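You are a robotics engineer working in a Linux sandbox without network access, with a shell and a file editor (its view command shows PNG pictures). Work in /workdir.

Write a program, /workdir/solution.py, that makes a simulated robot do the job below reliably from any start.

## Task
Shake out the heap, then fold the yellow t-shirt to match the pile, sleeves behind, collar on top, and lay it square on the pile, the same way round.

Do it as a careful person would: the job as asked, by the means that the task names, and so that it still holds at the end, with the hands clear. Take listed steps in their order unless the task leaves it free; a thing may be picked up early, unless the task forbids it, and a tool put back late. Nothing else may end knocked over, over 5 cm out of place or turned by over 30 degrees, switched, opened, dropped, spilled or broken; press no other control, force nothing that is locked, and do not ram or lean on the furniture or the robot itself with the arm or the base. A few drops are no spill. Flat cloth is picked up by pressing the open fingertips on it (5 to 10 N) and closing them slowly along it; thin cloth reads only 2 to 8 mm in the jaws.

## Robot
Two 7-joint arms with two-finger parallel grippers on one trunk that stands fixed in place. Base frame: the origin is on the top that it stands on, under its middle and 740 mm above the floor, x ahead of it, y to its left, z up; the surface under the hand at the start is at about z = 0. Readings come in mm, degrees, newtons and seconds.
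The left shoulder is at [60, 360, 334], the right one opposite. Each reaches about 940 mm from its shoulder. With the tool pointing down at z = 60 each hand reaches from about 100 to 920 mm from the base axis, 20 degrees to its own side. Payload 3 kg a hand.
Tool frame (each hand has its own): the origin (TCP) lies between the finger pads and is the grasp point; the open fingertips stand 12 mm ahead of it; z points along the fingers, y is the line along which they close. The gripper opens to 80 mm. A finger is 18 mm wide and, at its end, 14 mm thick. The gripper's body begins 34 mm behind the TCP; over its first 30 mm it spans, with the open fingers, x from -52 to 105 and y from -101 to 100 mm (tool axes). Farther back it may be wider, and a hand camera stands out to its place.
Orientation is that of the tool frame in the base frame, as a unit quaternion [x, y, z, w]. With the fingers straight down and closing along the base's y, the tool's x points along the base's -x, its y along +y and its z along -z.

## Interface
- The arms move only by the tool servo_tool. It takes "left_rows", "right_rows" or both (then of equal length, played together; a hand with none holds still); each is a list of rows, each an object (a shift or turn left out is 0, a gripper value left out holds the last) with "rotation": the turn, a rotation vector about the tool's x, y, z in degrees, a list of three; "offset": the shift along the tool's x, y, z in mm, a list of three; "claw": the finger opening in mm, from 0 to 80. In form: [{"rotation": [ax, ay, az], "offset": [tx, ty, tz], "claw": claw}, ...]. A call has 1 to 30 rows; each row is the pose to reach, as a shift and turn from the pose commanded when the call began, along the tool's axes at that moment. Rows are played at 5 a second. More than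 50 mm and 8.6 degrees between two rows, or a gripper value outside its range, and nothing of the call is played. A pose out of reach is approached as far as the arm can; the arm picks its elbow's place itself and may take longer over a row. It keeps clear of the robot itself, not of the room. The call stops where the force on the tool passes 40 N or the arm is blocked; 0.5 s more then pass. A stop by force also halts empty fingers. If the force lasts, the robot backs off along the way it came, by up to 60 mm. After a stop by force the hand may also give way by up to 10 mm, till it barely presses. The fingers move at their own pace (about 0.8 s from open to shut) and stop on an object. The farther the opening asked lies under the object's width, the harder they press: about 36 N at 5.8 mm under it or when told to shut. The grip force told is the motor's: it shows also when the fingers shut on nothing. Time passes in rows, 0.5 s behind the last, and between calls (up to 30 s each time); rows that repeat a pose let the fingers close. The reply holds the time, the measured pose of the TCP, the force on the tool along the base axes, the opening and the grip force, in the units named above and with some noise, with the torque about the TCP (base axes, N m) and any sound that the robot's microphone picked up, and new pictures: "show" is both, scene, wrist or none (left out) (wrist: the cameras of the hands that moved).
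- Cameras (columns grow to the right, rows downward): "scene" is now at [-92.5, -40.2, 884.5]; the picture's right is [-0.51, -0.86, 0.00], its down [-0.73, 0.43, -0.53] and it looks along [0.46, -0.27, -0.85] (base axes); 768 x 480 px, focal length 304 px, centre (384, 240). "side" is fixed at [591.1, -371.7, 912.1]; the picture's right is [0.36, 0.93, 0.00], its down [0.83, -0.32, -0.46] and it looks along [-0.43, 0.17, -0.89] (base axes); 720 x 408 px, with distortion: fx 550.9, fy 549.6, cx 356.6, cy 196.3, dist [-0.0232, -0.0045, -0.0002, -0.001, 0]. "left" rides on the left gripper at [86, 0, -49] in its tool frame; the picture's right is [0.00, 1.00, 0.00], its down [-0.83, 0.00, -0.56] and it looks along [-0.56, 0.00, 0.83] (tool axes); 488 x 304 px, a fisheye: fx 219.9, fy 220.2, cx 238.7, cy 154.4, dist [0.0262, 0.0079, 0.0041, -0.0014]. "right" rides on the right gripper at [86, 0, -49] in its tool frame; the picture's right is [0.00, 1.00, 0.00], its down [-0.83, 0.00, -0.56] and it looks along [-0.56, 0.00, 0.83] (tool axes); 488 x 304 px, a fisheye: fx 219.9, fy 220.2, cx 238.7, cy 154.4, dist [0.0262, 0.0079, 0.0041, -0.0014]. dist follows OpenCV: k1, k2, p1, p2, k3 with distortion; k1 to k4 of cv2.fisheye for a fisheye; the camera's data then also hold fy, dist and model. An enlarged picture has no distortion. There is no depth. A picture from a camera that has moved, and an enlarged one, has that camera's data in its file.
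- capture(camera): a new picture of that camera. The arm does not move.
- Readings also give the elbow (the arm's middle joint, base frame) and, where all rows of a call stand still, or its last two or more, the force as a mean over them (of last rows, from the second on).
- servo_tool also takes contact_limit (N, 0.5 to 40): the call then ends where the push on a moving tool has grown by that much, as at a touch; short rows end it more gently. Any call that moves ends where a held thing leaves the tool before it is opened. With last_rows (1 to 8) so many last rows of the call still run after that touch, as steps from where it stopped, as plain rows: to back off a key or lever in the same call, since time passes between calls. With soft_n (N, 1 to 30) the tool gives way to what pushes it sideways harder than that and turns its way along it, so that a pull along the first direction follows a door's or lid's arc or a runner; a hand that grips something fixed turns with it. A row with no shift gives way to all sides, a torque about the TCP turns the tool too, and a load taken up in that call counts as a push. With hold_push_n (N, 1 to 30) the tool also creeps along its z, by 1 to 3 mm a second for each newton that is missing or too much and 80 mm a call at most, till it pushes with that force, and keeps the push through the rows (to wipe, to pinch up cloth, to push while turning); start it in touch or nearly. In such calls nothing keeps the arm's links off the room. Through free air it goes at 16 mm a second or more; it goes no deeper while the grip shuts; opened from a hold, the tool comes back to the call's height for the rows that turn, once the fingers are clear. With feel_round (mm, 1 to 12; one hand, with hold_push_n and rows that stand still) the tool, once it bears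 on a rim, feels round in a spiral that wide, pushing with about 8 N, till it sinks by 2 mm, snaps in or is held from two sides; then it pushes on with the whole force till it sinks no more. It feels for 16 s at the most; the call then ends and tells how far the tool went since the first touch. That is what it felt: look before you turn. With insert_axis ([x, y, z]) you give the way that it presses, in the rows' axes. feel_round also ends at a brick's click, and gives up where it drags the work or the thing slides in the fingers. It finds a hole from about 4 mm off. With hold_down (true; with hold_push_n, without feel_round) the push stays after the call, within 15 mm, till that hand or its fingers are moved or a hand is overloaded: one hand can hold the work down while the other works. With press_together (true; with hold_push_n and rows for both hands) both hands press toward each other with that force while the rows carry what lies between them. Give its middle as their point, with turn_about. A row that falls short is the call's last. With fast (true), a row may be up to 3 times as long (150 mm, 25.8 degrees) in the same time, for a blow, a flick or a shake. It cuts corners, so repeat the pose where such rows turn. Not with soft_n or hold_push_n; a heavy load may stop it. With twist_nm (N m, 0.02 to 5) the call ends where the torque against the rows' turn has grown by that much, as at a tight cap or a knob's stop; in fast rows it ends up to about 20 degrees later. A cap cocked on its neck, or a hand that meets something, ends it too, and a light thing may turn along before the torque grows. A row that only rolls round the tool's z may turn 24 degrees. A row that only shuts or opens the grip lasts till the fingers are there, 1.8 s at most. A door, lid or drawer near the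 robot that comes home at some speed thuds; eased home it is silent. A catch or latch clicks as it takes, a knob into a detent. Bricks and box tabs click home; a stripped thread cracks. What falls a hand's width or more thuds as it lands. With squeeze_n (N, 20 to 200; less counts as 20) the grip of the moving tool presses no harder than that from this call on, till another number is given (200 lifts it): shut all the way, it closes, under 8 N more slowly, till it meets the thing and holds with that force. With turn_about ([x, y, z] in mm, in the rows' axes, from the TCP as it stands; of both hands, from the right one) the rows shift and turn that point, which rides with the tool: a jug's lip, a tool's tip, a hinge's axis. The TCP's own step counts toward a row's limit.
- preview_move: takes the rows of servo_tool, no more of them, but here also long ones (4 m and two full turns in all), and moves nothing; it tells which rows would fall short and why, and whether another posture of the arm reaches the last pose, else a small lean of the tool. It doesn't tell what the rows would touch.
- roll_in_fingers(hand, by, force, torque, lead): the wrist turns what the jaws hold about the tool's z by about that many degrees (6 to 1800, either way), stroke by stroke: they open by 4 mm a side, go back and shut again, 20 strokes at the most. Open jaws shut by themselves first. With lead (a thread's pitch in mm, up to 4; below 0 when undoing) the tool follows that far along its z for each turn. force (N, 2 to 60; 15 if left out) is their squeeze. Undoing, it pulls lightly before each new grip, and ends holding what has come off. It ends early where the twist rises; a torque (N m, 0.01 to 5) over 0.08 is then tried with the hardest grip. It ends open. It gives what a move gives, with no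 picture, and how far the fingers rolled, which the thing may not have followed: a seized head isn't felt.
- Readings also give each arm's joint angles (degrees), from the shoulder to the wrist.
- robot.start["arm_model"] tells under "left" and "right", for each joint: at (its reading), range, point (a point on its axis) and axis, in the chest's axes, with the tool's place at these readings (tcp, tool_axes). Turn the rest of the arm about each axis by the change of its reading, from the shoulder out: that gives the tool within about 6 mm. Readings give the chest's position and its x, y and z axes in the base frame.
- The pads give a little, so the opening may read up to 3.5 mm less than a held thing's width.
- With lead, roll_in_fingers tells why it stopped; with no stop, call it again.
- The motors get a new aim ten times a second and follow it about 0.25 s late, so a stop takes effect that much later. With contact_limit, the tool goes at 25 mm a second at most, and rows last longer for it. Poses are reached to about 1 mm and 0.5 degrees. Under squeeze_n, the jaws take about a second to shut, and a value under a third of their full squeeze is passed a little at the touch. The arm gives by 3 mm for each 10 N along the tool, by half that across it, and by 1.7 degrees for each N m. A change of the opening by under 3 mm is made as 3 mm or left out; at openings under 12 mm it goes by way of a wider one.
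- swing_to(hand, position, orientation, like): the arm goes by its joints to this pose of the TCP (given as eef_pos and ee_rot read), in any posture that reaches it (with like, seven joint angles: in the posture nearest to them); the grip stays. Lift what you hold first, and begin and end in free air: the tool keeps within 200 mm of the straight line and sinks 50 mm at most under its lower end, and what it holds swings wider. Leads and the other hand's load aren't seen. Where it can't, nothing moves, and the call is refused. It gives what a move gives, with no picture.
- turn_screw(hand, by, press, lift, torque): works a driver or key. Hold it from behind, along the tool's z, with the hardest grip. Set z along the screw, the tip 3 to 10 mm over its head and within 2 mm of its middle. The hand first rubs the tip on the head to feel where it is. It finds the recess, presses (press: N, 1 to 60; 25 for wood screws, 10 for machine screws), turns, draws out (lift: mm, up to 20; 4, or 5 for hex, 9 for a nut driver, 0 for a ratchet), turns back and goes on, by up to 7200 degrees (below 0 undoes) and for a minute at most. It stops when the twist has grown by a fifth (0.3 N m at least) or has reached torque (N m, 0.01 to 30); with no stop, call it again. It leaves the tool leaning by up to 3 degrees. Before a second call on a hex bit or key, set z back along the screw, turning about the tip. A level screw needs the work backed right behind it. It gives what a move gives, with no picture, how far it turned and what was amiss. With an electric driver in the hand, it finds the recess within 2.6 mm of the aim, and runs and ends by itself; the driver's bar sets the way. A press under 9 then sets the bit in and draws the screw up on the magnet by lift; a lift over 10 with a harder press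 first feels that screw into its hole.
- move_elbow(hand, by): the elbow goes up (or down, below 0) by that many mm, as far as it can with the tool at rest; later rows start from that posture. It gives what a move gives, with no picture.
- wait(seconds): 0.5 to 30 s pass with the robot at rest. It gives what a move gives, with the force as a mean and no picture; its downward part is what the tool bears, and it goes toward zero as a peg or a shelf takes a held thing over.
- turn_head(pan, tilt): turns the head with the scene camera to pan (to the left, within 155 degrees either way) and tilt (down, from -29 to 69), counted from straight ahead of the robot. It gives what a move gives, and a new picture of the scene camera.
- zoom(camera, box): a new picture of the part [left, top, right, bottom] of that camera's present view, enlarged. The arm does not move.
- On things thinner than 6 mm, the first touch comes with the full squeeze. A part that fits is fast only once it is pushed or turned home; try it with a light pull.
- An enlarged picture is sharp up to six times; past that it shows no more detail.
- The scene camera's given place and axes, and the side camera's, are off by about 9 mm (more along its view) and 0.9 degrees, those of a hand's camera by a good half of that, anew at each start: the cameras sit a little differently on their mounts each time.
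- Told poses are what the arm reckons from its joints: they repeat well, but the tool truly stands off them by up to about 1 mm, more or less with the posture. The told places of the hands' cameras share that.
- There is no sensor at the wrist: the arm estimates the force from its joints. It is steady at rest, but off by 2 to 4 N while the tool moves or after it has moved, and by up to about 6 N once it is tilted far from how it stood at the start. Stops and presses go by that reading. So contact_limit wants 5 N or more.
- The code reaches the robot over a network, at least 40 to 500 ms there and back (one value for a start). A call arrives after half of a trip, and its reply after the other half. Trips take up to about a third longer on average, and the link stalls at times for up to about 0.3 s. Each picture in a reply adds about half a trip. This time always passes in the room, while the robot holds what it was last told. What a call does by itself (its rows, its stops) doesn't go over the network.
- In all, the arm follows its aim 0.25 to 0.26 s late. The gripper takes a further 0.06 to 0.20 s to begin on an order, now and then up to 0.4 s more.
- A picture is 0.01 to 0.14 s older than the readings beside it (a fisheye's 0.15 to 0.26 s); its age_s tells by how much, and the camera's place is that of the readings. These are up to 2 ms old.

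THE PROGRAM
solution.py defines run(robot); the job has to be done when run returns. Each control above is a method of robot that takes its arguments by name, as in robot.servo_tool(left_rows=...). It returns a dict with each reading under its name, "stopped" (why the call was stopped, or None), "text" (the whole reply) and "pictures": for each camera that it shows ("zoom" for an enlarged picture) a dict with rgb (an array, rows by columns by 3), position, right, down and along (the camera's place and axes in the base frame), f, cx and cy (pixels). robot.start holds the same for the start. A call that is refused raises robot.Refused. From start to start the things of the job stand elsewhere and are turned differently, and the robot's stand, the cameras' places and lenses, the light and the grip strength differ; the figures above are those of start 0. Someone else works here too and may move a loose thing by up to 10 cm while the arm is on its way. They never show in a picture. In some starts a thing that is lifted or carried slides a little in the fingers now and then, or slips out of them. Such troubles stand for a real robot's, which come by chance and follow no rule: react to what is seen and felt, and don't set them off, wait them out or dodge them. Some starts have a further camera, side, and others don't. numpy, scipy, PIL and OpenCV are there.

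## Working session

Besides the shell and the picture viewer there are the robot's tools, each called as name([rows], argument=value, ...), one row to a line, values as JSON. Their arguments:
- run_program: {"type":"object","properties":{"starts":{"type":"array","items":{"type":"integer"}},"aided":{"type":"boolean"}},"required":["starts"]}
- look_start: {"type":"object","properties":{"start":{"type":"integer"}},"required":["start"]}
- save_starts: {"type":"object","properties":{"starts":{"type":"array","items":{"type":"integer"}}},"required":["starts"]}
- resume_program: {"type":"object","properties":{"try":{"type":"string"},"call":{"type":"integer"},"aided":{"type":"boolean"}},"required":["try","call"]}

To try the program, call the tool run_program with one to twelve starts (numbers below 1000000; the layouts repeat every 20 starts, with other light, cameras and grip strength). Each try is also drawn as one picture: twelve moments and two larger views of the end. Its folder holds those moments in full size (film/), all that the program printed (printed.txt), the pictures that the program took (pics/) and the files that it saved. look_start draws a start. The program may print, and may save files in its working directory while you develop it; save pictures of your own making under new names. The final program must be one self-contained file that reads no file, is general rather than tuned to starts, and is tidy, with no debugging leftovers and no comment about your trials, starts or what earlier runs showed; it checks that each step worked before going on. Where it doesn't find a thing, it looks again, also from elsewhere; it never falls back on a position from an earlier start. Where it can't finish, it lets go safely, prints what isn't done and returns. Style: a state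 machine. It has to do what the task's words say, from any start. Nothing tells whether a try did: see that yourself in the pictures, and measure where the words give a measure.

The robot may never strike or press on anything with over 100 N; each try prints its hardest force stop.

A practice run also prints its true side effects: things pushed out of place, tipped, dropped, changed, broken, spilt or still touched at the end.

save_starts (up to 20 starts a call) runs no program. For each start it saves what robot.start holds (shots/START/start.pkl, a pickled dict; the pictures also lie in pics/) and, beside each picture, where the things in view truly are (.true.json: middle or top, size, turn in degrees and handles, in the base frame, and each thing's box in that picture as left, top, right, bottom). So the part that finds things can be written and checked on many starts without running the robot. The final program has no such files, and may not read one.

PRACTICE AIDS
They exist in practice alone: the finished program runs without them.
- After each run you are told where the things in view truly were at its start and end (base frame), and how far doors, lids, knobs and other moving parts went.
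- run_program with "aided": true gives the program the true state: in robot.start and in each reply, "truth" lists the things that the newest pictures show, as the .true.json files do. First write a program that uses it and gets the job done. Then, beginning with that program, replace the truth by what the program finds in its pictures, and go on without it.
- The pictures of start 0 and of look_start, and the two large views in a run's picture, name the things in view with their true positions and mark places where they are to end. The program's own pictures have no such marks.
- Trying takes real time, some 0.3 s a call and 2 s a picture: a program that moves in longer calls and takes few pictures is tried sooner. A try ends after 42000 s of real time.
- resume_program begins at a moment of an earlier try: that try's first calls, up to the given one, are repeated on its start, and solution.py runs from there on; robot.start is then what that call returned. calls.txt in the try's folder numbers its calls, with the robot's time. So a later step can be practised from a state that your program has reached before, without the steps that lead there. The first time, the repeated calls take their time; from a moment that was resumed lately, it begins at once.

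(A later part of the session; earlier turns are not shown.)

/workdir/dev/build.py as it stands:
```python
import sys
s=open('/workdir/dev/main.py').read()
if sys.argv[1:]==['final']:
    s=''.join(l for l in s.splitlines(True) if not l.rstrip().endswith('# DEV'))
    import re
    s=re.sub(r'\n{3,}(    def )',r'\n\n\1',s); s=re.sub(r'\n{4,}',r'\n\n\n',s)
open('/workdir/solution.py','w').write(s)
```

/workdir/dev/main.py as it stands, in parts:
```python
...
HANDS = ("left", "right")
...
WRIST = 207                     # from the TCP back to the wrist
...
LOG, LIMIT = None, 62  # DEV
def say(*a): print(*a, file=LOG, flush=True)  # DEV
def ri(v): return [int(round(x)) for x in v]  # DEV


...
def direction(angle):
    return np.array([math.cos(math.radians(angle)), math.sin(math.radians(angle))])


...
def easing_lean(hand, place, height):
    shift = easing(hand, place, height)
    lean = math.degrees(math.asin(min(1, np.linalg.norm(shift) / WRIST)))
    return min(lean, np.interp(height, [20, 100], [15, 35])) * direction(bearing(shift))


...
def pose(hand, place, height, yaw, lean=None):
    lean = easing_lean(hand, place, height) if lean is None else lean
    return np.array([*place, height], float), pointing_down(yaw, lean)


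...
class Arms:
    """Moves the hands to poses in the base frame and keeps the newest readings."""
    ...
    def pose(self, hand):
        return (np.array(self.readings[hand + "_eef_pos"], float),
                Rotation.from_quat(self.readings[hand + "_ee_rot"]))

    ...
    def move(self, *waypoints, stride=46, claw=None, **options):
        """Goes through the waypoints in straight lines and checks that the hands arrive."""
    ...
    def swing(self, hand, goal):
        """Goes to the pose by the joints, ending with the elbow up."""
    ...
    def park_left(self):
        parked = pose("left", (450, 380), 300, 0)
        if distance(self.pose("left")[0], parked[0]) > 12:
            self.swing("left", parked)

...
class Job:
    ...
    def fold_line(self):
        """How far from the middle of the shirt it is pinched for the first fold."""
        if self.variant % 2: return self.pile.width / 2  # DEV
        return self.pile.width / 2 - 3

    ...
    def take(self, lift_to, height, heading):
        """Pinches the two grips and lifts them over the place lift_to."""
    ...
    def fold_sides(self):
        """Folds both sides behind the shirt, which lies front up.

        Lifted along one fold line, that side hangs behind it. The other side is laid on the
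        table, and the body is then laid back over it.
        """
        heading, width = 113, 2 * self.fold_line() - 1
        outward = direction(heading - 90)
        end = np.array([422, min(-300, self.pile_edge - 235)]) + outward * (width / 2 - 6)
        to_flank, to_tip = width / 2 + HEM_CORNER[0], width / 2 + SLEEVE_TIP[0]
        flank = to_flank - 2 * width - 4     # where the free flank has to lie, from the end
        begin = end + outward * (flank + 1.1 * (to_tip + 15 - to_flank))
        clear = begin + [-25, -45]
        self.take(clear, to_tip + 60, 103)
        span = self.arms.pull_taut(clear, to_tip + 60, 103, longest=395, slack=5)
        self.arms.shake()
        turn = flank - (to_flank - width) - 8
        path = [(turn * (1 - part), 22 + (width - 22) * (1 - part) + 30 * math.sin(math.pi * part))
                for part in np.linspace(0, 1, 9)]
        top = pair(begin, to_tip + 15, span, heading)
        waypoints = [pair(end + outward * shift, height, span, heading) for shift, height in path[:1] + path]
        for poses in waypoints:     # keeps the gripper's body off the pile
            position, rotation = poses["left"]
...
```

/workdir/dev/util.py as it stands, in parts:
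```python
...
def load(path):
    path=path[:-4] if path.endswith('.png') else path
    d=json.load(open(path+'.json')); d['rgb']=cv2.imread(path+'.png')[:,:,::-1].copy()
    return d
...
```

```bash
cd /workdir; python3 - <<'E'
import json,glob,numpy as np,math
for s in range(20):
    f=sorted(glob.glob(f'shots/{s}/**/*scene*.true.json',recursive=True))
    t=json.load(open(f[0]))
    t=t if isinstance(t,list) else t.get('things',t)
    if s==0: print(t)
    for x in t:
        if 'teal' in x['name'] or 'pile' in x['name']:
            print(s,{k:v for k,v in x.items() if k not in('box',)})
            break
E
grep -h "strip\|FOLD_SIDES" runs/011_start{4,14,16}/log.txt | cut -c1-200 | head -20; grep -h "^strip" runs/014_start4/log.txt
```

```text
[{'name': 'yellow t-shirt', 'centre': [351.0, -322.0, 32.0], 'corners': [[468.0, -274.0, 8.0], [395.0, -223.0, 2.0], [251.0, -393.0, 4.0], [300.0, -423.0, 4.0]], 'top_z': 111.0, 'own_corners': [[355.0, -401.0, 1.0], [347.0, -329.0, 1.0], [449.0, -273.0, 1.0], [274.0, -377.0, 1.0]], 'lies_open': 0.21, 'neck': [373.0, -238.0, 5.0], 'box': [357, 224, 422, 271]}, {'name': 'folded teal t-shirt', 'centre': [420.0, 117.0, 39.0], 'size': [189.0, 229.0, 21.0], 'yaw': 103.0, 'tilt': 0, 'foot_top_z': [29.0, 50.0], 'box': [215, 252, 296, 331]}, {'name': 'folded red t-shirt', 'centre': [409.0, 105.0, 18.0], 'size': [189.0, 229.0, 21.0], 'yaw': 100.0, 'tilt': 0, 'foot_top_z': [6.0, 30.0], 'box': [248, 255, 300, 333]}, {'name': 'clothes board', 'centre': [416.0, 112.0, 4.0], 'size': [220.0, 270.0, 8.0], 'yaw': 102.0, 'tilt': 0, 'foot_top_z': [0.0, 8.0], 'box': [210, 246, 315, 350]}]
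0 {'name': 'folded teal t-shirt', 'centre': [420.0, 117.0, 39.0], 'size': [189.0, 229.0, 21.0], 'yaw': 103.0, 'tilt': 0, 'foot_top_z': [29.0, 50.0]}
1 {'name': 'folded teal t-shirt', 'centre': [393.0, 162.0, 39.0], 'size': [189.0, 229.0, 21.0], 'yaw': 91.0, 'tilt': 0, 'foot_top_z': [29.0, 50.0]}
2 {'name': 'folded teal t-shirt', 'centre': [369.0, 38.0, 39.0], 'size': [189.0, 229.0, 21.0], 'yaw': 76.0, 'tilt': 0, 'foot_top_z': [29.0, 50.0]}
3 {'name': 'folded teal t-shirt', 'centre': [422.0, 75.0, 39.0], 'size': [189.0, 229.0, 21.0], 'yaw': 68.0, 'tilt': 0, 'foot_top_z': [29.0, 50.0]}
4 {'name': 'folded teal t-shirt', 'centre': [409.0, 111.0, 39.0], 'size': [189.0, 229.0, 21.0], 'yaw': 99.0, 'tilt': 0, 'foot_top_z': [29.0, 50.0]}
5 {'name': 'folded teal t-shirt', 'centre': [373.0, 139.0, 39.0], 'size': [189.0, 229.0, 21.0], 'yaw': 112.0, 'tilt': 0, 'foot_top_z': [29.0, 50.0]}
6 {'name': 'folded teal t-shirt', 'centre': [417.0, 143.0, 39.0], 'size': [189.0, 229.0, 21.0], 'yaw': 109.0, 'tilt': 0, 'foot_top_z': [29.0, 50.0]}
7 {'name': 'folded teal t-shirt', 'centre': [383.0, 138.0, 39.0], 'size': [189.0, 229.0, 21.0], 'yaw': 114.0, 'tilt': 0, 'foot_top_z': [29.0, 50.0]}
8 {'name': 'folded teal t-shirt', 'centre': [444.0, 94.0, 39.0], 'size': [189.0, 229.0, 21.0], 'yaw': 87.0, 'tilt': 0, 'foot_top_z': [29.0, 50.0]}
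9 {'name': 'folded teal t-shirt', 'centre': [370.0, 58.0, 39.0], 'size': [189.0, 229.0, 21.0], 'yaw': 60.0, 'tilt': 0, 'foot_top_z': [29.0, 50.0]}
10 {'name': 'folded teal t-shirt', 'centre': [433.0, 101.0, 39.0], 'size': [189.0, 229.0, 21.0], 'yaw': 78.0, 'tilt': 0, 'foot_top_z': [29.0, 50.0]}
11 {'name': 'folded teal t-shirt', 'centre': [423.0, 61.0, 39.0], 'size': [189.0, 229.0, 21.0], 'yaw': 93.0, 'tilt': 0, 'foot_top_z': [29.0, 50.0]}
12 {'name': 'folded teal t-shirt', 'centre': [444.0, 58.0, 39.0], 'size': [189.0, 229.0, 21.0], 'yaw': 79.0, 'tilt': 0, 'foot_top_z': [29.0, 50.0]}
13 {'name': 'folded teal t-shirt', 'centre': [423.0, 80.0, 39.0], 'size': [189.0, 229.0, 21.0], 'yaw': 79.0, 'tilt': 0, 'foot_top_z': [29.0, 50.0]}
14 {'name': 'folded teal t-shirt', 'centre': [432.0, 44.0, 39.0], 'size': [189.0, 229.0, 21.0], 'yaw': 103.0, 'tilt': 0, 'foot_top_z': [29.0, 50.0]}
15 {'name': 'folded teal t-shirt', 'centre': [436.0, 98.0, 39.0], 'size': [189.0, 229.0, 21.0], 'yaw': 96.0, 'tilt': 0, 'foot_top_z': [29.0, 50.0]}
16 {'name': 'folded teal t-shirt', 'centre': [366.0, 169.0, 39.0], 'size': [189.0, 229.0, 21.0], 'yaw': 110.0, 'tilt': 0, 'foot_top_z': [29.0, 50.0]}
17 {'name': 'folded teal t-shirt', 'centre': [405.0, 60.0, 39.0], 'size': [189.0, 229.0, 21.0], 'yaw': 88.0, 'tilt': 0, 'foot_top_z': [29.0, 50.0]}
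18 {'name': 'folded teal t-shirt', 'centre': [416.0, 126.0, 39.0], 'size': [189.0, 229.0, 21.0], 'yaw': 106.0, 'tilt': 0, 'foot_top_z': [29.0, 50.0]}
19 {'name': 'folded teal t-shirt', 'centre': [420.0, 82.0, 39.0], 'size': [189.0, 229.0, 21.0], 'yaw': 83.0, 'tilt': 0, 'foot_top_z': [29.0, 50.0]}
FOLD_SIDES
   strip 438 x 175 heading -81 fill 0.91 [468, -354] [[-80.0, 87.0], [-82.0, 86.0], [-86.0, 85.0], [-87.0, 83.0], [-84.0, 86.0], [-78.0, 82.0]]
   strip 429 x 180 heading -82 fill 0.90 [468, -353] [[-82.0, 89.0], [-84.0, 85.0], [-87.0, 84.0], [-89.0, 85.0], [-85.0, 88.0], [-80.0, 86.0]]
   strip 429 x 180 heading -82 fill 0.90 [469, -353] [[-82.0, 89.0], [-84.0, 85.0], [-87.0, 84.0], [-89.0, 85.0], [-86.0, 89.0], [-80.0, 85.0]]
   strip 427 x 180 heading -82 fill 0.90 [469, -354] [[-82.0, 89.0], [-84.0, 85.0], [-87.0, 84.0], [-89.0, 85.0], [-86.0, 89.0], [-80.0, 85.0]]
   strip 429 x 181 heading -82 fill 0.90 [470, -354] [[-82.0, 90.0], [-84.0, 85.0], [-88.0, 84.0], [-89.0, 85.0], [-86.0, 89.0], [-79.0, 86.0]]
   strip 429 x 181 heading -82 fill 0.90 [470, -354] [[-82.0, 90.0], [-84.0, 85.0], [-88.0, 84.0], [-90.0, 85.0], [-86.0, 89.0], [-79.0, 86.0]]
   strip 427 x 181 heading -82 fill 0.90 [470, -355] [[-83.0, 90.0], [-85.0, 85.0], [-88.0, 84.0], [-90.0, 86.0], [-86.0, 89.0], [-79.0, 86.0]]
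   strip 240 x 154 heading 52 fill 0.73 [395, -295] [[-62.0, 74.0], [-71.0, 72.0], [-69.0, 69.0], [0.0, 0.0], [0.0, 0.0], [-26.0, 75.0]]
FOLD_SIDES
   strip 441 x 172 heading -81 fill 0.86 [466, -343] [[-72.0, 85.0], [-83.0, 82.0], [-84.0, 79.0], [-85.0, 81.0], [-77.0, 82.0], [-53.0, 85.0]]
FOLD_SIDES
FOLD_SIDES
FOLD_SIDES
FOLD_SIDES
   strip 441 x 182 heading -79 fill 0.87 [469, -348] [[-78.0, 89.0], [-83.0, 87.0], [-89.0, 81.0], [-90.0, 77.0], [-87.0, 80.0], [-79.0, 84.0]]
   strip 424 x 186 heading -81 fill 0.87 [468, -352] [[-82.0, 92.0], [-84.0, 86.0], [-92.0, 82.0], [-92.0, 81.0], [-86.0, 81.0], [-77.0, 84.0]]
   strip 423 x 186 heading -80 fill 0.87 [468, -352] [[-80.0, 92.0], [-84.0, 86.0], [-92.0, 82.0], [-92.0, 81.0], [-86.0, 81.0], [-78.0, 84.0]]
strip 426.0662328134439 174.9191572912225 -70.49969100952148 [ 430.3614041  -261.42621585] 136.99805745443265
```

```bash
cd /workdir; python3 - <<'E'
import pickle
s=pickle.load(open('shots/0/start.pkl','rb'))
print(s['arm_model']['left'])
E
grep -n "joint angles" runs/015_start16/log.txt | head; sed -n 1,3p runs/015_start16/calls.txt | cut -c1-300; ls runs/015_start16 runs/015_start16/film
```

```text
{'at': [31.76, 18.02, 4.63, 100.62, -1.64, 61.42, 36.95], 'range': [[-164.0, 164.0], [-99.0, 99.0], [-164.0, 164.0], [6.0, 174.0], [-164.0, 164.0], [-33.0, 179.0], [-209.0, 119.0]], 'point': [[60.0, 360.0, 0.0], [60.0, 360.0, 0.0], [143.1, 308.5, 300.5], [206.1, 261.7, 275.1], [508.5, 37.2, 163.8], [508.5, 37.2, 163.8], [578.9, -15.7, 56.8]], 'axis': [[0.0, 0.0, -1.0], [0.5264, 0.8502, 0.0], [-0.2631, 0.1629, -0.9509], [0.5899, 0.8071, -0.025], [-0.7018, 0.5278, 0.4785], [0.6011, 0.7992, 0.0001], [0.0, -0.0001, 1.0]], 'slides': [False, False, False, False, False, False, False], 'tcp': [578.9, -15.7, -43.2], 'tool_axes':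 [[-1.0, 0.0, 0.0], [0.0, 1.0, 0.0001], [0.0, 0.0001, -1.0]]}
1 2.8 s swing_to
2 6.0 s swing_to
3 7.4 s wait
runs/015_start16:
calls.txt
film
film.png
log.txt
pics
printed.txt
solution.py

runs/015_start16/film:
00_0s.png
01_11s.png
02_18s.png
03_29s.png
04_45s.png
05_55s.png
06_69s.png
07_76s.png
08_93s.png
09_108s.png
10_118s.png
11_127s.png
```

```bash
cd /workdir; python3 - <<'E'
import re
s=open('dev/main.py').read()
s=s.replace("heading, width = 113, 2 * self.fold_line() - 1","heading, width = 119, 2 * self.fold_line() - 1")
s=s.replace("end = np.array([422, min(-300,","end = np.array([426, min(-300,")
s=s.replace("self.take(clear, to_tip + 60, 103)","self.take(clear, to_tip + 60, 105)").replace("to_tip + 60, 103, longest=395","to_tip + 60, 105, longest=395")
open('dev/main.py','w').write(s)
E
cat > dev/dry2.py <<'E'

P = {}
def close_pair(middle, height, span, heading):
    along = direction(heading)
    places = {"left": middle + along * span / 2, "right": middle - along * span / 2}
    apart = {"left": along * np.interp(heading, [25, 60], [12, P["l"]]),
             "right": along * np.interp(heading, [25, 60], [-1, P["r"]])}
    common = np.interp(height, [40, 130], [0, 1]) * sum(
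        easing_lean(hand, places[hand] + WRIST * np.radians(apart[hand]), height) for hand in HANDS)
    common = common * min(1, P["cap"] / (np.linalg.norm(common) + 1e-9))
    return {hand: pose(hand, places[hand], height, yaw, common + apart[hand])
            for hand, yaw in zip(HANDS, (heading - 180, heading))}

def run(robot):
    global LOG; LOG = open("log.txt", "w")
    arms = Arms(robot); A = np.array
    Arms.report = lambda self, tag: None
    def line(tag):
        s = arms.readings
        say("  ", tag, " ".join("%s%s q%s el%s" % (h[0], ri(s[h + "_eef_pos"]), ri(s[h + "_joint angles"]), ri(s[h + "_elbow"])) for h in HANDS).replace(", ", ","))
    def bad():
        s = arms.readings
        return s["left_elbow"][1] > 455 or s["right_elbow"][0] < -125 or s["left_elbow"][0] < -125
    rng = np.random.default_rng(int(abs(robot.start["left_eef_pos"][0]) * 1000 + abs(robot.start["right_eef_pos"][1]) * 10))
    arms.park_left()
    for trial in range(7):
        (x, y, h) = [(366, 169, 20), (366, 169, 20), (373, 139, 22), (368, 160, -10), (366, 38, -14), (370, 58, -30), (385, 170, 5)][trial]
        P.update(zip("lr", [(6, -6), (0, -12), (9, -9), (3, -16)][rng.integers(4)]), cap=[15, 25, 35][rng.integers(3)])
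        extra = [25, 45][rng.integers(2)]
        span, begin, middle = 130, 29, A([426., -300])
        say("TRIAL", (x, y, h), dict(P), extra)
        try:
            hover = close_pair(middle, 250, span, begin)
            arms.swing("right", (hover["right"][0] + [40, -200, 0], hover["right"][1]))
            arms.swing("left", hover["left"])
            arms.move(hover); line("hang")
            place = lambda a: A([x, y]) + a * direction(h)
            near, far, top, heading, clear = -111 - extra, 96, 50, h + 90, 250
            over = place(near)
            way = [close_pair(middle + (over - middle) * part, clear + (top + 5) * min(1, 2 * part), span, begin + (heading - begin) * min(1, 1.3 * part)) for part in (0.2, 0.4, 0.6, 0.8, 0.9, 1)]
            way += [close_pair(place(near + (far - near) * math.sin(a)), top + 30 + (clear - top - 18) * math.cos(a), span, heading) for a in np.linspace(0, math.pi / 2, 11)]
            result = "OK"
            for i, w in enumerate(way):
                arms.move(w, stride=35); line(str(i))
                if bad():
                    result = "BAD %d" % i; break
            say("RESULT", (x, y, h), dict(P), extra, result)
        except Trouble as t:
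            say("RESULT", (x, y, h), dict(P), extra, "TROUBLE", str(t)[:100])
        try:
            p, r = arms.pose("right")
            arms.move({"right": (A([420., -200, 300]), r)}, may_stop=True)
            arms.swing("right", pose("right", (420, -450), 300, 0))
            arms.swing("left", pose("left", (450, 380), 310, 0))
        except Trouble as t:
            say("RESET", str(t)[:100]); return
E
python3 dev/build.py; cat dev/dry2.py >> solution.py; python3 -c "import solution"
```

```text
(no output)
```

run_program(starts=[0,1,3,4,6,8,10,11,12,13], aided=true)

```text
start 0: the program ran to its end; ended at 243 s after 128 calls; force stops 0; side effects: none; picture: runs/016_start0/film.png
truly, at the start (base frame, mm): yellow t-shirt middle [351.0, -322.0, 32.0], its own corners (two of the hem, then the upper outer ends) [[355.0, -401.0, 1.0], [347.0, -329.0, 1.0], [449.0, -273.0, 1.0], [274.0, -377.0, 1.0]], the middle of its top edge [373.0, -238.0, 5.0], 21% lying open; folded teal t-shirt middle [420.0, 117.0, 39.0], turned 103.0 degrees; folded red t-shirt middle [409.0, 105.0, 18.0], turned 100.0 degrees; clothes board middle [416.0, 112.0, 4.0], turned 102.0 degrees
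truly, at the end (base frame, mm): yellow t-shirt middle [351.0, -322.0, 32.0], its own corners (two of the hem, then the upper outer ends) [[355.0, -401.0, 1.0], [347.0, -329.0, 1.0], [449.0, -273.0, 1.0], [274.0, -377.0, 1.0]], the middle of its top edge [373.0, -238.0, 5.0], 21% lying open; folded teal t-shirt middle [420.0, 117.0, 39.0], turned 103.0 degrees; folded red t-shirt middle [409.0, 105.0, 18.0], turned 100.0 degrees; clothes board middle [416.0, 112.0, 4.0], turned 102.0 degrees

start 1: the program ran to its end; ended at 214 s after 128 calls; force stops 0; side effects: none; picture: runs/016_start1/film.png
truly, at the start (base frame, mm): yellow t-shirt middle [373.0, -325.0, 35.0], its own corners (two of the hem, then the upper outer ends) [[417.0, -332.0, 1.0], [367.0, -352.0, 2.0], [257.0, -334.0, 1.0], [413.0, -267.0, 1.0]], the middle of its top edge [343.0, -324.0, 56.0], 18% lying open; folded teal t-shirt middle [393.0, 162.0, 39.0], turned 91.0 degrees; folded red t-shirt middle [383.0, 158.0, 18.0], turned 88.0 degrees; clothes board middle [388.0, 158.0, 4.0], turned 90.0 degrees
truly, at the end (base frame, mm): yellow t-shirt middle [373.0, -325.0, 35.0], its own corners (two of the hem, then the upper outer ends) [[417.0, -332.0, 1.0], [367.0, -352.0, 2.0], [257.0, -334.0, 1.0], [413.0, -267.0, 1.0]], the middle of its top edge [343.0, -324.0, 56.0], 18% lying open; folded teal t-shirt middle [393.0, 162.0, 39.0], turned 91.0 degrees; folded red t-shirt middle [383.0, 158.0, 18.0], turned 88.0 degrees; clothes board middle [388.0, 158.0, 4.0], turned 90.0 degrees

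start 3: the program ran to its end; ended at 243 s after 140 calls; force stops 0; side effects: none; picture: runs/016_start3/film.png
truly, at the start (base frame, mm): yellow t-shirt middle [369.0, -328.0, 32.0], its own corners (two of the hem, then the upper outer ends) [[365.0, -249.0, 1.0], [373.0, -321.0, 1.0], [271.0, -377.0, 1.0], [446.0, -273.0, 1.0]], the middle of its top edge [347.0, -412.0, 5.0], 20% lying open; folded teal t-shirt middle [422.0, 75.0, 39.0], turned 68.0 degrees; folded red t-shirt middle [413.0, 71.0, 18.0], turned 65.0 degrees; clothes board middle [415.0, 73.0, 4.0], turned 66.0 degrees
truly, at the end (base frame, mm): yellow t-shirt middle [369.0, -328.0, 32.0], its own corners (two of the hem, then the upper outer ends) [[365.0, -249.0, 1.0], [373.0, -321.0, 1.0], [271.0, -377.0, 1.0], [446.0, -273.0, 1.0]], the middle of its top edge [347.0, -412.0, 5.0], 20% lying open; folded teal t-shirt middle [422.0, 75.0, 39.0], turned 68.0 degrees; folded red t-shirt middle [413.0, 71.0, 18.0], turned 65.0 degrees; clothes board middle [415.0, 73.0, 4.0], turned 66.0 degrees

start 4: the program ran to its end; ended at 227 s after 140 calls; force stops 0; side effects: none; picture: runs/016_start4/film.png
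truly, at the start (base frame, mm): yellow t-shirt middle [373.0, -325.0, 35.0], its own corners (two of the hem, then the upper outer ends) [[417.0, -332.0, 1.0], [367.0, -352.0, 2.0], [257.0, -334.0, 1.0], [413.0, -267.0, 1.0]], the middle of its top edge [343.0, -324.0, 56.0], 18% lying open; folded teal t-shirt middle [409.0, 111.0, 39.0], turned 99.0 degrees; folded red t-shirt middle [397.0, 100.0, 18.0], turned 96.0 degrees; clothes board middle [404.0, 106.0, 4.0], turned 97.0 degrees
truly, at the end (base frame, mm): yellow t-shirt middle [373.0, -325.0, 35.0], its own corners (two of the hem, then the upper outer ends) [[417.0, -332.0, 1.0], [367.0, -352.0, 2.0], [257.0, -334.0, 1.0], [413.0, -267.0, 1.0]], the middle of its top edge [343.0, -324.0, 56.0], 18% lying open; folded teal t-shirt middle [409.0, 111.0, 39.0], turned 99.0 degrees; folded red t-shirt middle [397.0, 100.0, 18.0], turned 96.0 degrees; clothes board middle [404.0, 106.0, 4.0], turned 97.0 degrees

start 6: the program ran to its end; ended at 250 s after 150 calls; force stops 0; side effects: none; picture: runs/016_start6/film.png
truly, at the start (base frame, mm): yellow t-shirt middle [347.0, -325.0, 35.0], its own corners (two of the hem, then the upper outer ends) [[303.0, -318.0, 1.0], [353.0, -298.0, 2.0], [463.0, -316.0, 1.0], [307.0, -383.0, 1.0]], the middle of its top edge [377.0, -326.0, 56.0], 18% lying open; folded teal t-shirt middle [417.0, 143.0, 39.0], turned 109.0 degrees; folded red t-shirt middle [409.0, 133.0, 18.0], turned 107.0 degrees; clothes board middle [414.0, 137.0, 4.0], turned 108.0 degrees
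truly, at the end (base frame, mm): yellow t-shirt middle [347.0, -325.0, 35.0], its own corners (two of the hem, then the upper outer ends) [[303.0, -318.0, 1.0], [353.0, -298.0, 2.0], [463.0, -316.0, 1.0], [307.0, -383.0, 1.0]], the middle of its top edge [377.0, -326.0, 56.0], 18% lying open; folded teal t-shirt middle [417.0, 143.0, 39.0], turned 109.0 degrees; folded red t-shirt middle [409.0, 133.0, 18.0], turned 107.0 degrees; clothes board middle [414.0, 137.0, 4.0], turned 108.0 degrees

start 8: the program ran to its end; ended at 230 s after 140 calls; force stops 0; side effects: none; picture: runs/016_start8/film.png
truly, at the start (base frame, mm): yellow t-shirt middle [369.0, -328.0, 32.0], its own corners (two of the hem, then the upper outer ends) [[365.0, -249.0, 1.0], [373.0, -321.0, 1.0], [271.0, -377.0, 1.0], [446.0, -273.0, 1.0]], the middle of its top edge [347.0, -412.0, 5.0], 20% lying open; folded teal t-shirt middle [444.0, 94.0, 39.0], turned 87.0 degrees; folded red t-shirt middle [434.0, 94.0, 18.0], turned 84.0 degrees; clothes board middle [438.0, 89.0, 4.0], turned 86.0 degrees
truly, at the end (base frame, mm): yellow t-shirt middle [369.0, -328.0, 32.0], its own corners (two of the hem, then the upper outer ends) [[365.0, -249.0, 1.0], [373.0, -321.0, 1.0], [271.0, -377.0, 1.0], [446.0, -273.0, 1.0]], the middle of its top edge [347.0, -412.0, 5.0], 20% lying open; folded teal t-shirt middle [444.0, 94.0, 39.0], turned 87.0 degrees; folded red t-shirt middle [434.0, 94.0, 18.0], turned 84.0 degrees; clothes board middle [438.0, 89.0, 4.0], turned 86.0 degrees

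start 10: the program ran to its end; ended at 249 s after 151 calls; force stops 0; side effects: none; picture: runs/016_start10/film.png
truly, at the start (base frame, mm): yellow t-shirt middle [369.0, -328.0, 32.0], its own corners (two of the hem, then the upper outer ends) [[365.0, -249.0, 1.0], [373.0, -321.0, 1.0], [271.0, -377.0, 1.0], [446.0, -273.0, 1.0]], the middle of its top edge [347.0, -412.0, 5.0], 20% lying open; folded teal t-shirt middle [433.0, 101.0, 39.0], turned 78.0 degrees; folded red t-shirt middle [423.0, 102.0, 18.0], turned 75.0 degrees; clothes board middle [427.0, 98.0, 4.0], turned 76.0 degrees
truly, at the end (base frame, mm): yellow t-shirt middle [369.0, -328.0, 32.0], its own corners (two of the hem, then the upper outer ends) [[365.0, -249.0, 1.0], [373.0, -321.0, 1.0], [271.0, -377.0, 1.0], [446.0, -273.0, 1.0]], the middle of its top edge [347.0, -412.0, 5.0], 20% lying open; folded teal t-shirt middle [433.0, 101.0, 39.0], turned 78.0 degrees; folded red t-shirt middle [423.0, 102.0, 18.0], turned 75.0 degrees; clothes board middle [427.0, 98.0, 4.0], turned 76.0 degrees

start 11: the program ran to its end; ended at 251 s after 150 calls; force stops 0; side effects: none; picture: runs/016_start11/film.png
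truly, at the start (base frame, mm): yellow t-shirt middle [369.0, -328.0, 32.0], its own corners (two of the hem, then the upper outer ends) [[365.0, -249.0, 1.0], [373.0, -321.0, 1.0], [271.0, -377.0, 1.0], [446.0, -273.0, 1.0]], the middle of its top edge [347.0, -412.0, 5.0], 20% lying open; folded teal t-shirt middle [423.0, 61.0, 39.0], turned 93.0 degrees; folded red t-shirt middle [412.0, 56.0, 18.0], turned 90.0 degrees; clothes board middle [418.0, 56.0, 4.0], turned 91.0 degrees
truly, at the end (base frame, mm): yellow t-shirt middle [369.0, -328.0, 32.0], its own corners (two of the hem, then the upper outer ends) [[365.0, -249.0, 1.0], [373.0, -321.0, 1.0], [271.0, -377.0, 1.0], [446.0, -273.0, 1.0]], the middle of its top edge [347.0, -412.0, 5.0], 20% lying open; folded teal t-shirt middle [423.0, 61.0, 39.0], turned 93.0 degrees; folded red t-shirt middle [412.0, 56.0, 18.0], turned 90.0 degrees; clothes board middle [418.0, 56.0, 4.0], turned 91.0 degrees

start 12: the program ran to its end; ended at 272 s after 151 calls; force stops 0; side effects: none; picture: runs/016_start12/film.png
truly, at the start (base frame, mm): yellow t-shirt middle [373.0, -325.0, 35.0], its own corners (two of the hem, then the upper outer ends) [[417.0, -332.0, 1.0], [367.0, -352.0, 2.0], [257.0, -334.0, 1.0], [413.0, -267.0, 1.0]], the middle of its top edge [343.0, -324.0, 56.0], 18% lying open; folded teal t-shirt middle [444.0, 58.0, 39.0], turned 79.0 degrees; folded red t-shirt middle [434.0, 60.0, 18.0], turned 76.0 degrees; clothes board middle [438.0, 55.0, 4.0], turned 77.0 degrees
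truly, at the end (base frame, mm): yellow t-shirt middle [373.0, -325.0, 35.0], its own corners (two of the hem, then the upper outer ends) [[417.0, -332.0, 1.0], [367.0, -352.0, 2.0], [257.0, -334.0, 1.0], [413.0, -267.0, 1.0]], the middle of its top edge [343.0, -324.0, 56.0], 18% lying open; folded teal t-shirt middle [444.0, 58.0, 39.0], turned 79.0 degrees; folded red t-shirt middle [434.0, 60.0, 18.0], turned 76.0 degrees; clothes board middle [438.0, 55.0, 4.0], turned 77.0 degrees

start 13: the program ran to its end; ended at 252 s after 140 calls; force stops 0; side effects: none; picture: runs/016_start13/film.png
truly, at the start (base frame, mm): yellow t-shirt middle [347.0, -325.0, 35.0], its own corners (two of the hem, then the upper outer ends) [[303.0, -318.0, 1.0], [353.0, -298.0, 2.0], [463.0, -316.0, 1.0], [307.0, -383.0, 1.0]], the middle of its top edge [377.0, -326.0, 56.0], 18% lying open; folded teal t-shirt middle [423.0, 80.0, 39.0], turned 79.0 degrees; folded red t-shirt middle [413.0, 82.0, 18.0], turned 77.0 degrees; clothes board middle [417.0, 76.0, 4.0], turned 78.0 degrees
truly, at the end (base frame, mm): yellow t-shirt middle [347.0, -325.0, 35.0], its own corners (two of the hem, then the upper outer ends) [[303.0, -318.0, 1.0], [353.0, -298.0, 2.0], [463.0, -316.0, 1.0], [307.0, -383.0, 1.0]], the middle of its top edge [377.0, -326.0, 56.0], 18% lying open; folded teal t-shirt middle [423.0, 80.0, 39.0], turned 79.0 degrees; folded red t-shirt middle [413.0, 82.0, 18.0], turned 77.0 degrees; clothes board middle [417.0, 76.0, 4.0], turned 78.0 degrees
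```

```bash
cd /workdir; grep -h "RESULT\|RESET" runs/016_start*/log.txt | sort | cut -c1-170
```

```text
RESULT (366, 169, 20) {'l': 0, 'r': -12, 'cap': 15} 25 OK
RESULT (366, 169, 20) {'l': 0, 'r': -12, 'cap': 15} 25 OK
RESULT (366, 169, 20) {'l': 0, 'r': -12, 'cap': 25} 25 OK
RESULT (366, 169, 20) {'l': 0, 'r': -12, 'cap': 25} 45 OK
RESULT (366, 169, 20) {'l': 0, 'r': -12, 'cap': 35} 25 OK
RESULT (366, 169, 20) {'l': 3, 'r': -16, 'cap': 15} 45 BAD 5
RESULT (366, 169, 20) {'l': 3, 'r': -16, 'cap': 15} 45 BAD 5
RESULT (366, 169, 20) {'l': 3, 'r': -16, 'cap': 25} 25 OK
RESULT (366, 169, 20) {'l': 3, 'r': -16, 'cap': 35} 25 OK
RESULT (366, 169, 20) {'l': 3, 'r': -16, 'cap': 35} 25 OK
RESULT (366, 169, 20) {'l': 6, 'r': -6, 'cap': 15} 25 BAD 5
RESULT (366, 169, 20) {'l': 6, 'r': -6, 'cap': 15} 25 BAD 5
RESULT (366, 169, 20) {'l': 6, 'r': -6, 'cap': 15} 25 BAD 5
RESULT (366, 169, 20) {'l': 6, 'r': -6, 'cap': 15} 45 TROUBLE stopped in row 2 (left hand): the arm was blocked (upper arm on something outside); the commanded po
RESULT (366, 169, 20) {'l': 6, 'r': -6, 'cap': 25} 45 OK
RESULT (366, 169, 20) {'l': 6, 'r': -6, 'cap': 35} 25 OK
RESULT (366, 169, 20) {'l': 6, 'r': -6, 'cap': 35} 25 OK
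RESULT (366, 169, 20) {'l': 9, 'r': -9, 'cap': 15} 25 BAD 4
RESULT (366, 169, 20) {'l': 9, 'r': -9, 'cap': 35} 25 BAD 15
RESULT (366, 169, 20) {'l': 9, 'r': -9, 'cap': 35} 25 BAD 15
RESULT (366, 38, -14) {'l': 0, 'r': -12, 'cap': 35} 25 OK
RESULT (366, 38, -14) {'l': 3, 'r': -16, 'cap': 25} 25 OK
RESULT (366, 38, -14) {'l': 3, 'r': -16, 'cap': 25} 45 OK
RESULT (366, 38, -14) {'l': 3, 'r': -16, 'cap': 35} 25 OK
RESULT (366, 38, -14) {'l': 6, 'r': -6, 'cap': 15} 25 OK
RESULT (366, 38, -14) {'l': 6, 'r': -6, 'cap': 25} 25 OK
RESULT (366, 38, -14) {'l': 6, 'r': -6, 'cap': 25} 25 OK
RESULT (366, 38, -14) {'l': 9, 'r': -9, 'cap': 15} 25 OK
RESULT (366, 38, -14) {'l': 9, 'r': -9, 'cap': 15} 45 OK
RESULT (366, 38, -14) {'l': 9, 'r': -9, 'cap': 25} 25 OK
RESULT (368, 160, -10) {'l': 0, 'r': -12, 'cap': 25} 45 BAD 5
RESULT (368, 160, -10) {'l': 3, 'r': -16, 'cap': 15} 45 BAD 4
RESULT (368, 160, -10) {'l': 3, 'r': -16, 'cap': 25} 25 OK
RESULT (368, 160, -10) {'l': 6, 'r': -6, 'cap': 15} 25 BAD 5
RESULT (368, 160, -10) {'l': 6, 'r': -6, 'cap': 15} 25 BAD 5
RESULT (368, 160, -10) {'l': 9, 'r': -9, 'cap': 25} 25 OK
RESULT (368, 160, -10) {'l': 9, 'r': -9, 'cap': 25} 45 BAD 5
RESULT (368, 160, -10) {'l': 9, 'r': -9, 'cap': 35} 25 OK
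RESULT (368, 160, -10) {'l': 9, 'r': -9, 'cap': 35} 45 OK
RESULT (368, 160, -10) {'l': 9, 'r': -9, 'cap': 35} 45 OK
RESULT (370, 58, -30) {'l': 0, 'r': -12, 'cap': 15} 25 OK
RESULT (370, 58, -30) {'l': 0, 'r': -12, 'cap': 25} 45 OK
RESULT (370, 58, -30) {'l': 3, 'r': -16, 'cap': 15} 25 OK
RESULT (370, 58, -30) {'l': 6, 'r': -6, 'cap': 15} 45 OK
RESULT (370, 58, -30) {'l': 6, 'r': -6, 'cap': 15} 45 OK
RESULT (370, 58, -30) {'l': 6, 'r': -6, 'cap': 35} 25 OK
RESULT (370, 58, -30) {'l': 6, 'r': -6, 'cap': 35} 45 OK
RESULT (370, 58, -30) {'l': 6, 'r': -6, 'cap': 35} 45 OK
RESULT (370, 58, -30) {'l': 9, 'r': -9, 'cap': 15} 45 OK
RESULT (370, 58, -30) {'l': 9, 'r': -9, 'cap': 25} 45 OK
RESULT (373, 139, 22) {'l': 0, 'r': -12, 'cap': 15} 25 OK
RESULT (373, 139, 22) {'l': 0, 'r': -12, 'cap': 15} 25 OK
RESULT (373, 139, 22) {'l': 3, 'r': -16, 'cap': 15} 45 OK
RESULT (373, 139, 22) {'l': 3, 'r': -16, 'cap': 25} 45 OK
RESULT (373, 139, 22) {'l': 6, 'r': -6, 'cap': 15} 25 OK
RESULT (373, 139, 22) {'l': 6, 'r': -6, 'cap': 15} 25 OK
RESULT (373, 139, 22) {'l': 6, 'r': -6, 'cap': 35} 25 OK
RESULT (373, 139, 22) {'l': 9, 'r': -9, 'cap': 15} 25 BAD 5
RESULT (373, 139, 22) {'l': 9, 'r': -9, 'cap': 15} 45 BAD 5
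RESULT (373, 139, 22) {'l': 9, 'r': -9, 'cap': 35} 45 OK
RESULT (385, 170, 5) {'l': 0, 'r': -12, 'cap': 15} 45 BAD 5
RESULT (385, 170, 5) {'l': 0, 'r': -12, 'cap': 25} 45 OK
RESULT (385, 170, 5) {'l': 3, 'r': -16, 'cap': 15} 45 BAD 5
RESULT (385, 170, 5) {'l': 3, 'r': -16, 'cap': 35} 25 OK
RESULT (385, 170, 5) {'l': 6, 'r': -6, 'cap': 15} 45 TROUBLE stopped in row 2 (left hand): the arm was blocked (upper arm on something outside); the commanded po
RESULT (385, 170, 5) {'l': 6, 'r': -6, 'cap': 25} 45 OK
RESULT (385, 170, 5) {'l': 6, 'r': -6, 'cap': 35} 25 OK
RESULT (385, 170, 5) {'l': 9, 'r': -9, 'cap': 15} 25 BAD 5
RESULT (385, 170, 5) {'l': 9, 'r': -9, 'cap': 25} 25 OK
RESULT (385, 170, 5) {'l': 9, 'r': -9, 'cap': 25} 25 OK
```

```bash
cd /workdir
f=$(grep -l "(366, 169, 20) {'l': 9, 'r': -9, 'cap': 35} 25 BAD" runs/016_start*/log.txt | head -1); grep -A18 "TRIAL (366, 169, 20) {'l': 9, 'r': -9, 'cap': 35} 25" $f | head -19 | cut -c1-200
f=$(grep -l "(366, 169, 20) {'l': 0, 'r': -12, 'cap': 25} 45 OK" runs/016_start*/log.txt | head -1); grep -A18 "TRIAL (366, 169, 20) {'l': 0, 'r': -12, 'cap': 25} 45" $f | head -19| cut -c1-200
f=$(grep -l "(366, 169, 20) {'l': 6, 'r': -6, 'cap': 35} 25 OK" runs/016_start*/log.txt | head -1); grep -A18 "TRIAL (366, 169, 20) {'l': 6, 'r': -6, 'cap': 35} 25" $f | head -19| cut -c1-200
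```

```text
TRIAL (366, 169, 20) {'l': 9, 'r': -9, 'cap': 35} 25
   hang l[483,-268,250] q[39,56,24,48,1,86,-96] el[274,141,448] r[369,-331,251] q[-3,-31,8,160,6,61,-28] el[-33,-342,647]
   0 l[430,-167,272] q[27,25,25,97,17,66,-87] el[225,237,588] r[347,-265,272] q[7,-33,9,158,9,68,-40] el[-47,-359,643]
   1 l[373,-69,295] q[24,-1,24,126,27,56,-76] el[112,300,651] r[329,-192,294] q[17,-35,11,156,13,68,-52] el[-55,-379,639]
   2 l[312,18,305] q[24,-26,27,148,25,51,-55] el[-20,354,651] r[316,-112,306] q[27,-36,14,156,18,57,-63] el[-54,-398,638]
   3 l[253,99,305] q[22,-40,28,154,21,70,-36] el[-92,378,622] r[299,-23,305] q[38,-25,10,150,34,53,-84] el[5,-385,655]
   4 l[235,142,305] q[20,-38,26,152,16,84,-36] el[-82,374,628] r[280,19,305] q[43,-20,6,148,48,54,-91] el[32,-373,659]
   5 l[216,184,305] q[20,-42,24,155,14,92,-39] el[-95,380,621] r[260,61,304] q[46,-14,6,143,56,56,-94] el[56,-351,660]
   6 l[216,184,262] q[20,-38,26,159,15,84,-39] el[-78,371,630] r[260,62,262] q[46,-10,7,145,61,52,-100] el[72,-333,659]
   7 l[250,196,260] q[16,-32,21,157,13,82,-44] el[-48,360,642] r[296,73,259] q[44,-2,5,137,54,57,-96] el[105,-306,653]
   8 l[283,208,253] q[14,-32,16,158,14,76,-50] el[-40,360,645] r[327,86,254] q[44,3,5,129,44,58,-89] el[127,-286,645]
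   9 l[315,220,242] q[12,-30,13,160,14,67,-55] el[-32,360,647] r[360,98,243] q[44,8,5,124,35,56,-82] el[144,-268,636]
   10 l[344,229,227] q[11,-28,11,162,14,56,-59] el[-20,359,651] r[389,108,226] q[45,12,4,120,28,52,-78] el[160,-250,625]
   11 l[370,240,209] q[10,-25,9,163,15,46,-63] el[0,357,655] r[414,118,209] q[47,17,3,116,21,48,-74] el[172,-234,613]
   12 l[392,247,187] q[11,-20,7,165,18,34,-68] el[27,356,659] r[437,125,187] q[49,20,2,115,14,42,-70] el[181,-218,602]
   13 l[410,254,163] q[16,-14,1,165,19,24,-70] el[66,357,661] r[455,132,163] q[49,24,1,112,12,39,-69] el[194,-203,587]
   14 l[423,260,136] q[36,-7,-22,163,15,18,-69] el[109,361,657] r[468,137,136] q[48,29,1,110,12,37,-70] el[208,-191,571]
   15 l[431,262,108] q[102,-19,-101,160,-39,17,-32] el[164,460,627] r[475,140,108] q[50,33,0,108,14,36,-72] el[217,-177,554]
RESULT (366, 169, 20) {'l': 9, 'r': -9, 'cap': 35} 25 BAD 15
TRIAL (366, 169, 20) {'l': 0, 'r': -12, 'cap': 25} 45
   hang l[483,-268,250] q[40,56,23,48,2,86,-97] el[272,140,450] r[368,-331,250] q[-3,-31,9,160,6,61,-29] el[-33,-342,647]
   0 l[427,-166,272] q[29,26,24,94,13,70,-84] el[225,231,585] r[343,-267,272] q[7,-33,8,158,10,70,-42] el[-46,-360,643]
   1 l[364,-73,294] q[26,2,23,122,20,63,-70] el[124,292,647] r[322,-195,294] q[17,-35,10,156,14,71,-52] el[-53,-379,640]
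   2 l[300,15,305] q[26,-23,25,144,20,58,-49] el[-3,352,654] r[304,-116,305] q[28,-36,13,156,20,61,-65] el[-54,-399,637]
   3 l[239,94,305] q[27,-40,27,155,17,70,-29] el[-86,394,624] r[284,-28,305] q[38,-28,12,153,30,51,-78] el[-14,-395,650]
   4 l[218,136,306] q[27,-39,26,153,12,84,-29] el[-83,391,626] r[263,13,305] q[45,-25,8,152,46,48,-87] el[10,-392,655]
   5 l[197,176,305] q[28,-44,24,157,11,90,-31] el[-103,409,613] r[241,54,306] q[49,-20,10,149,53,47,-89] el[29,-375,659]
   6 l[197,177,262] q[28,-41,25,161,12,83,-30] el[-88,398,623] r[242,55,262] q[50,-15,10,150,59,41,-95] el[48,-353,660]
   7 l[234,191,259] q[24,-36,20,160,9,80,-36] el[-65,383,635] r[279,68,260] q[47,-8,7,143,53,47,-94] el[78,-325,658]
   8 l[271,203,254] q[20,-32,16,158,7,76,-40] el[-42,373,644] r[315,81,253] q[45,-1,6,135,47,50,-90] el[107,-300,651]
   9 l[305,216,242] q[18,-30,13,160,6,68,-45] el[-32,370,647] r[349,94,242] q[45,4,6,129,37,49,-84] el[129,-279,643]
   10 l[336,227,228] q[16,-29,10,162,6,58,-49] el[-21,368,650] r[380,105,227] q[46,9,6,124,28,46,-79] el[147,-260,632]
   11 l[364,238,208] q[14,-25,8,164,5,46,-52] el[-2,363,655] r[408,116,209] q[47,14,4,121,21,42,-74] el[163,-241,620]
   12 l[389,246,188] q[13,-20,7,164,4,36,-54] el[27,357,659] r[434,124,187] q[48,19,3,118,16,38,-72] el[178,-223,606]
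   13 l[409,254,162] q[11,-12,6,162,3,30,-55] el[71,349,660] r[453,132,163] q[47,24,3,114,16,37,-72] el[195,-208,590]
   14 l[422,258,137] q[10,-6,6,161,0,25,-55] el[108,343,657] r[467,136,136] q[46,28,3,111,15,35,-73] el[211,-195,572]
   15 l[431,262,108] q[106,-15,-100,157,-37,24,-29] el[165,427,636] r[475,140,109] q[46,33,3,109,16,34,-74] el[224,-184,555]
   16 l[434,263,80] q[123,-20,-118,155,-48,23,-21] el[198,441,619] r[479,141,80] q[45,36,4,108,16,31,-76] el[235,-176,539]
TRIAL (366, 169, 20) {'l': 6, 'r': -6, 'cap': 35} 25
   hang l[483,-269,249] q[40,56,23,48,2,86,-97] el[272,140,448] r[368,-332,248] q[2,-31,4,160,2,60,-26] el[-32,-357,648]
   0 l[430,-166,272] q[28,24,24,97,13,66,-85] el[220,236,590] r[347,-265,272] q[11,-33,6,158,6,68,-37] el[-44,-373,643]
   1 l[371,-69,294] q[25,-1,24,126,22,56,-72] el[109,300,651] r[330,-192,294] q[21,-35,8,156,9,67,-48] el[-51,-391,640]
   2 l[312,18,305] q[27,-24,25,147,18,52,-48] el[-9,356,653] r[316,-112,306] q[32,-35,10,157,13,56,-59] el[-47,-409,639]
   3 l[253,99,305] q[26,-39,25,155,18,68,-32] el[-83,391,626] r[298,-23,304] q[42,-24,7,149,24,52,-76] el[13,-389,656]
   4 l[235,140,306] q[25,-38,23,153,13,83,-33] el[-74,386,631] r[279,19,305] q[48,-20,3,147,40,52,-84] el[37,-379,659]
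   5 l[216,184,305] q[24,-38,21,154,10,92,-35] el[-73,388,631] r[260,61,305] q[52,-14,2,144,52,53,-90] el[59,-357,661]
   6 l[216,185,261] q[24,-34,22,158,11,85,-35] el[-58,379,638] r[260,61,262] q[52,-10,2,145,57,50,-96] el[75,-336,659]
   7 l[250,196,261] q[21,-31,17,157,10,82,-40] el[-39,372,645] r[295,74,260] q[50,-3,1,137,48,55,-90] el[101,-308,654]
   8 l[283,208,252] q[19,-31,13,158,9,75,-45] el[-35,372,646] r[329,86,253] q[50,3,1,129,39,56,-84] el[123,-285,646]
   9 l[315,219,243] q[16,-30,11,160,10,66,-51] el[-31,370,648] r[359,97,243] q[50,7,1,124,30,54,-78] el[138,-266,637]
   10 l[345,231,228] q[14,-28,8,162,10,56,-55] el[-17,367,651] r[388,108,226] q[51,12,0,120,23,52,-74] el[153,-246,626]
   11 l[370,240,208] q[14,-25,7,164,10,45,-58] el[0,365,655] r[415,118,210] q[52,16,-1,116,16,48,-70] el[165,-229,614]
   12 l[393,247,187] q[19,-20,-1,165,9,33,-59] el[32,371,659] r[437,126,187] q[54,20,-3,114,10,43,-67] el[174,-212,602]
   13 l[410,255,163] q[19,-13,-2,164,10,26,-62] el[68,361,661] r[455,132,162] q[53,25,-3,111,10,41,-67] el[189,-196,585]
   14 l[423,259,136] q[41,-7,-27,163,6,20,-61] el[112,365,656] r[467,137,136] q[52,29,-2,109,10,39,-67] el[201,-183,569]
   15 l[431,262,109] q[103,-16,-99,160,-35,18,-34] el[162,441,634] r[476,140,109] q[52,33,-2,107,10,37,-68] el[213,-172,553]
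   16 l[435,262,80] q[123,-19,-121,157,-46,16,-26] el[197,442,619] r[479,140,80] q[51,37,-2,106,11,35,-69] el[222,-163,537]
```

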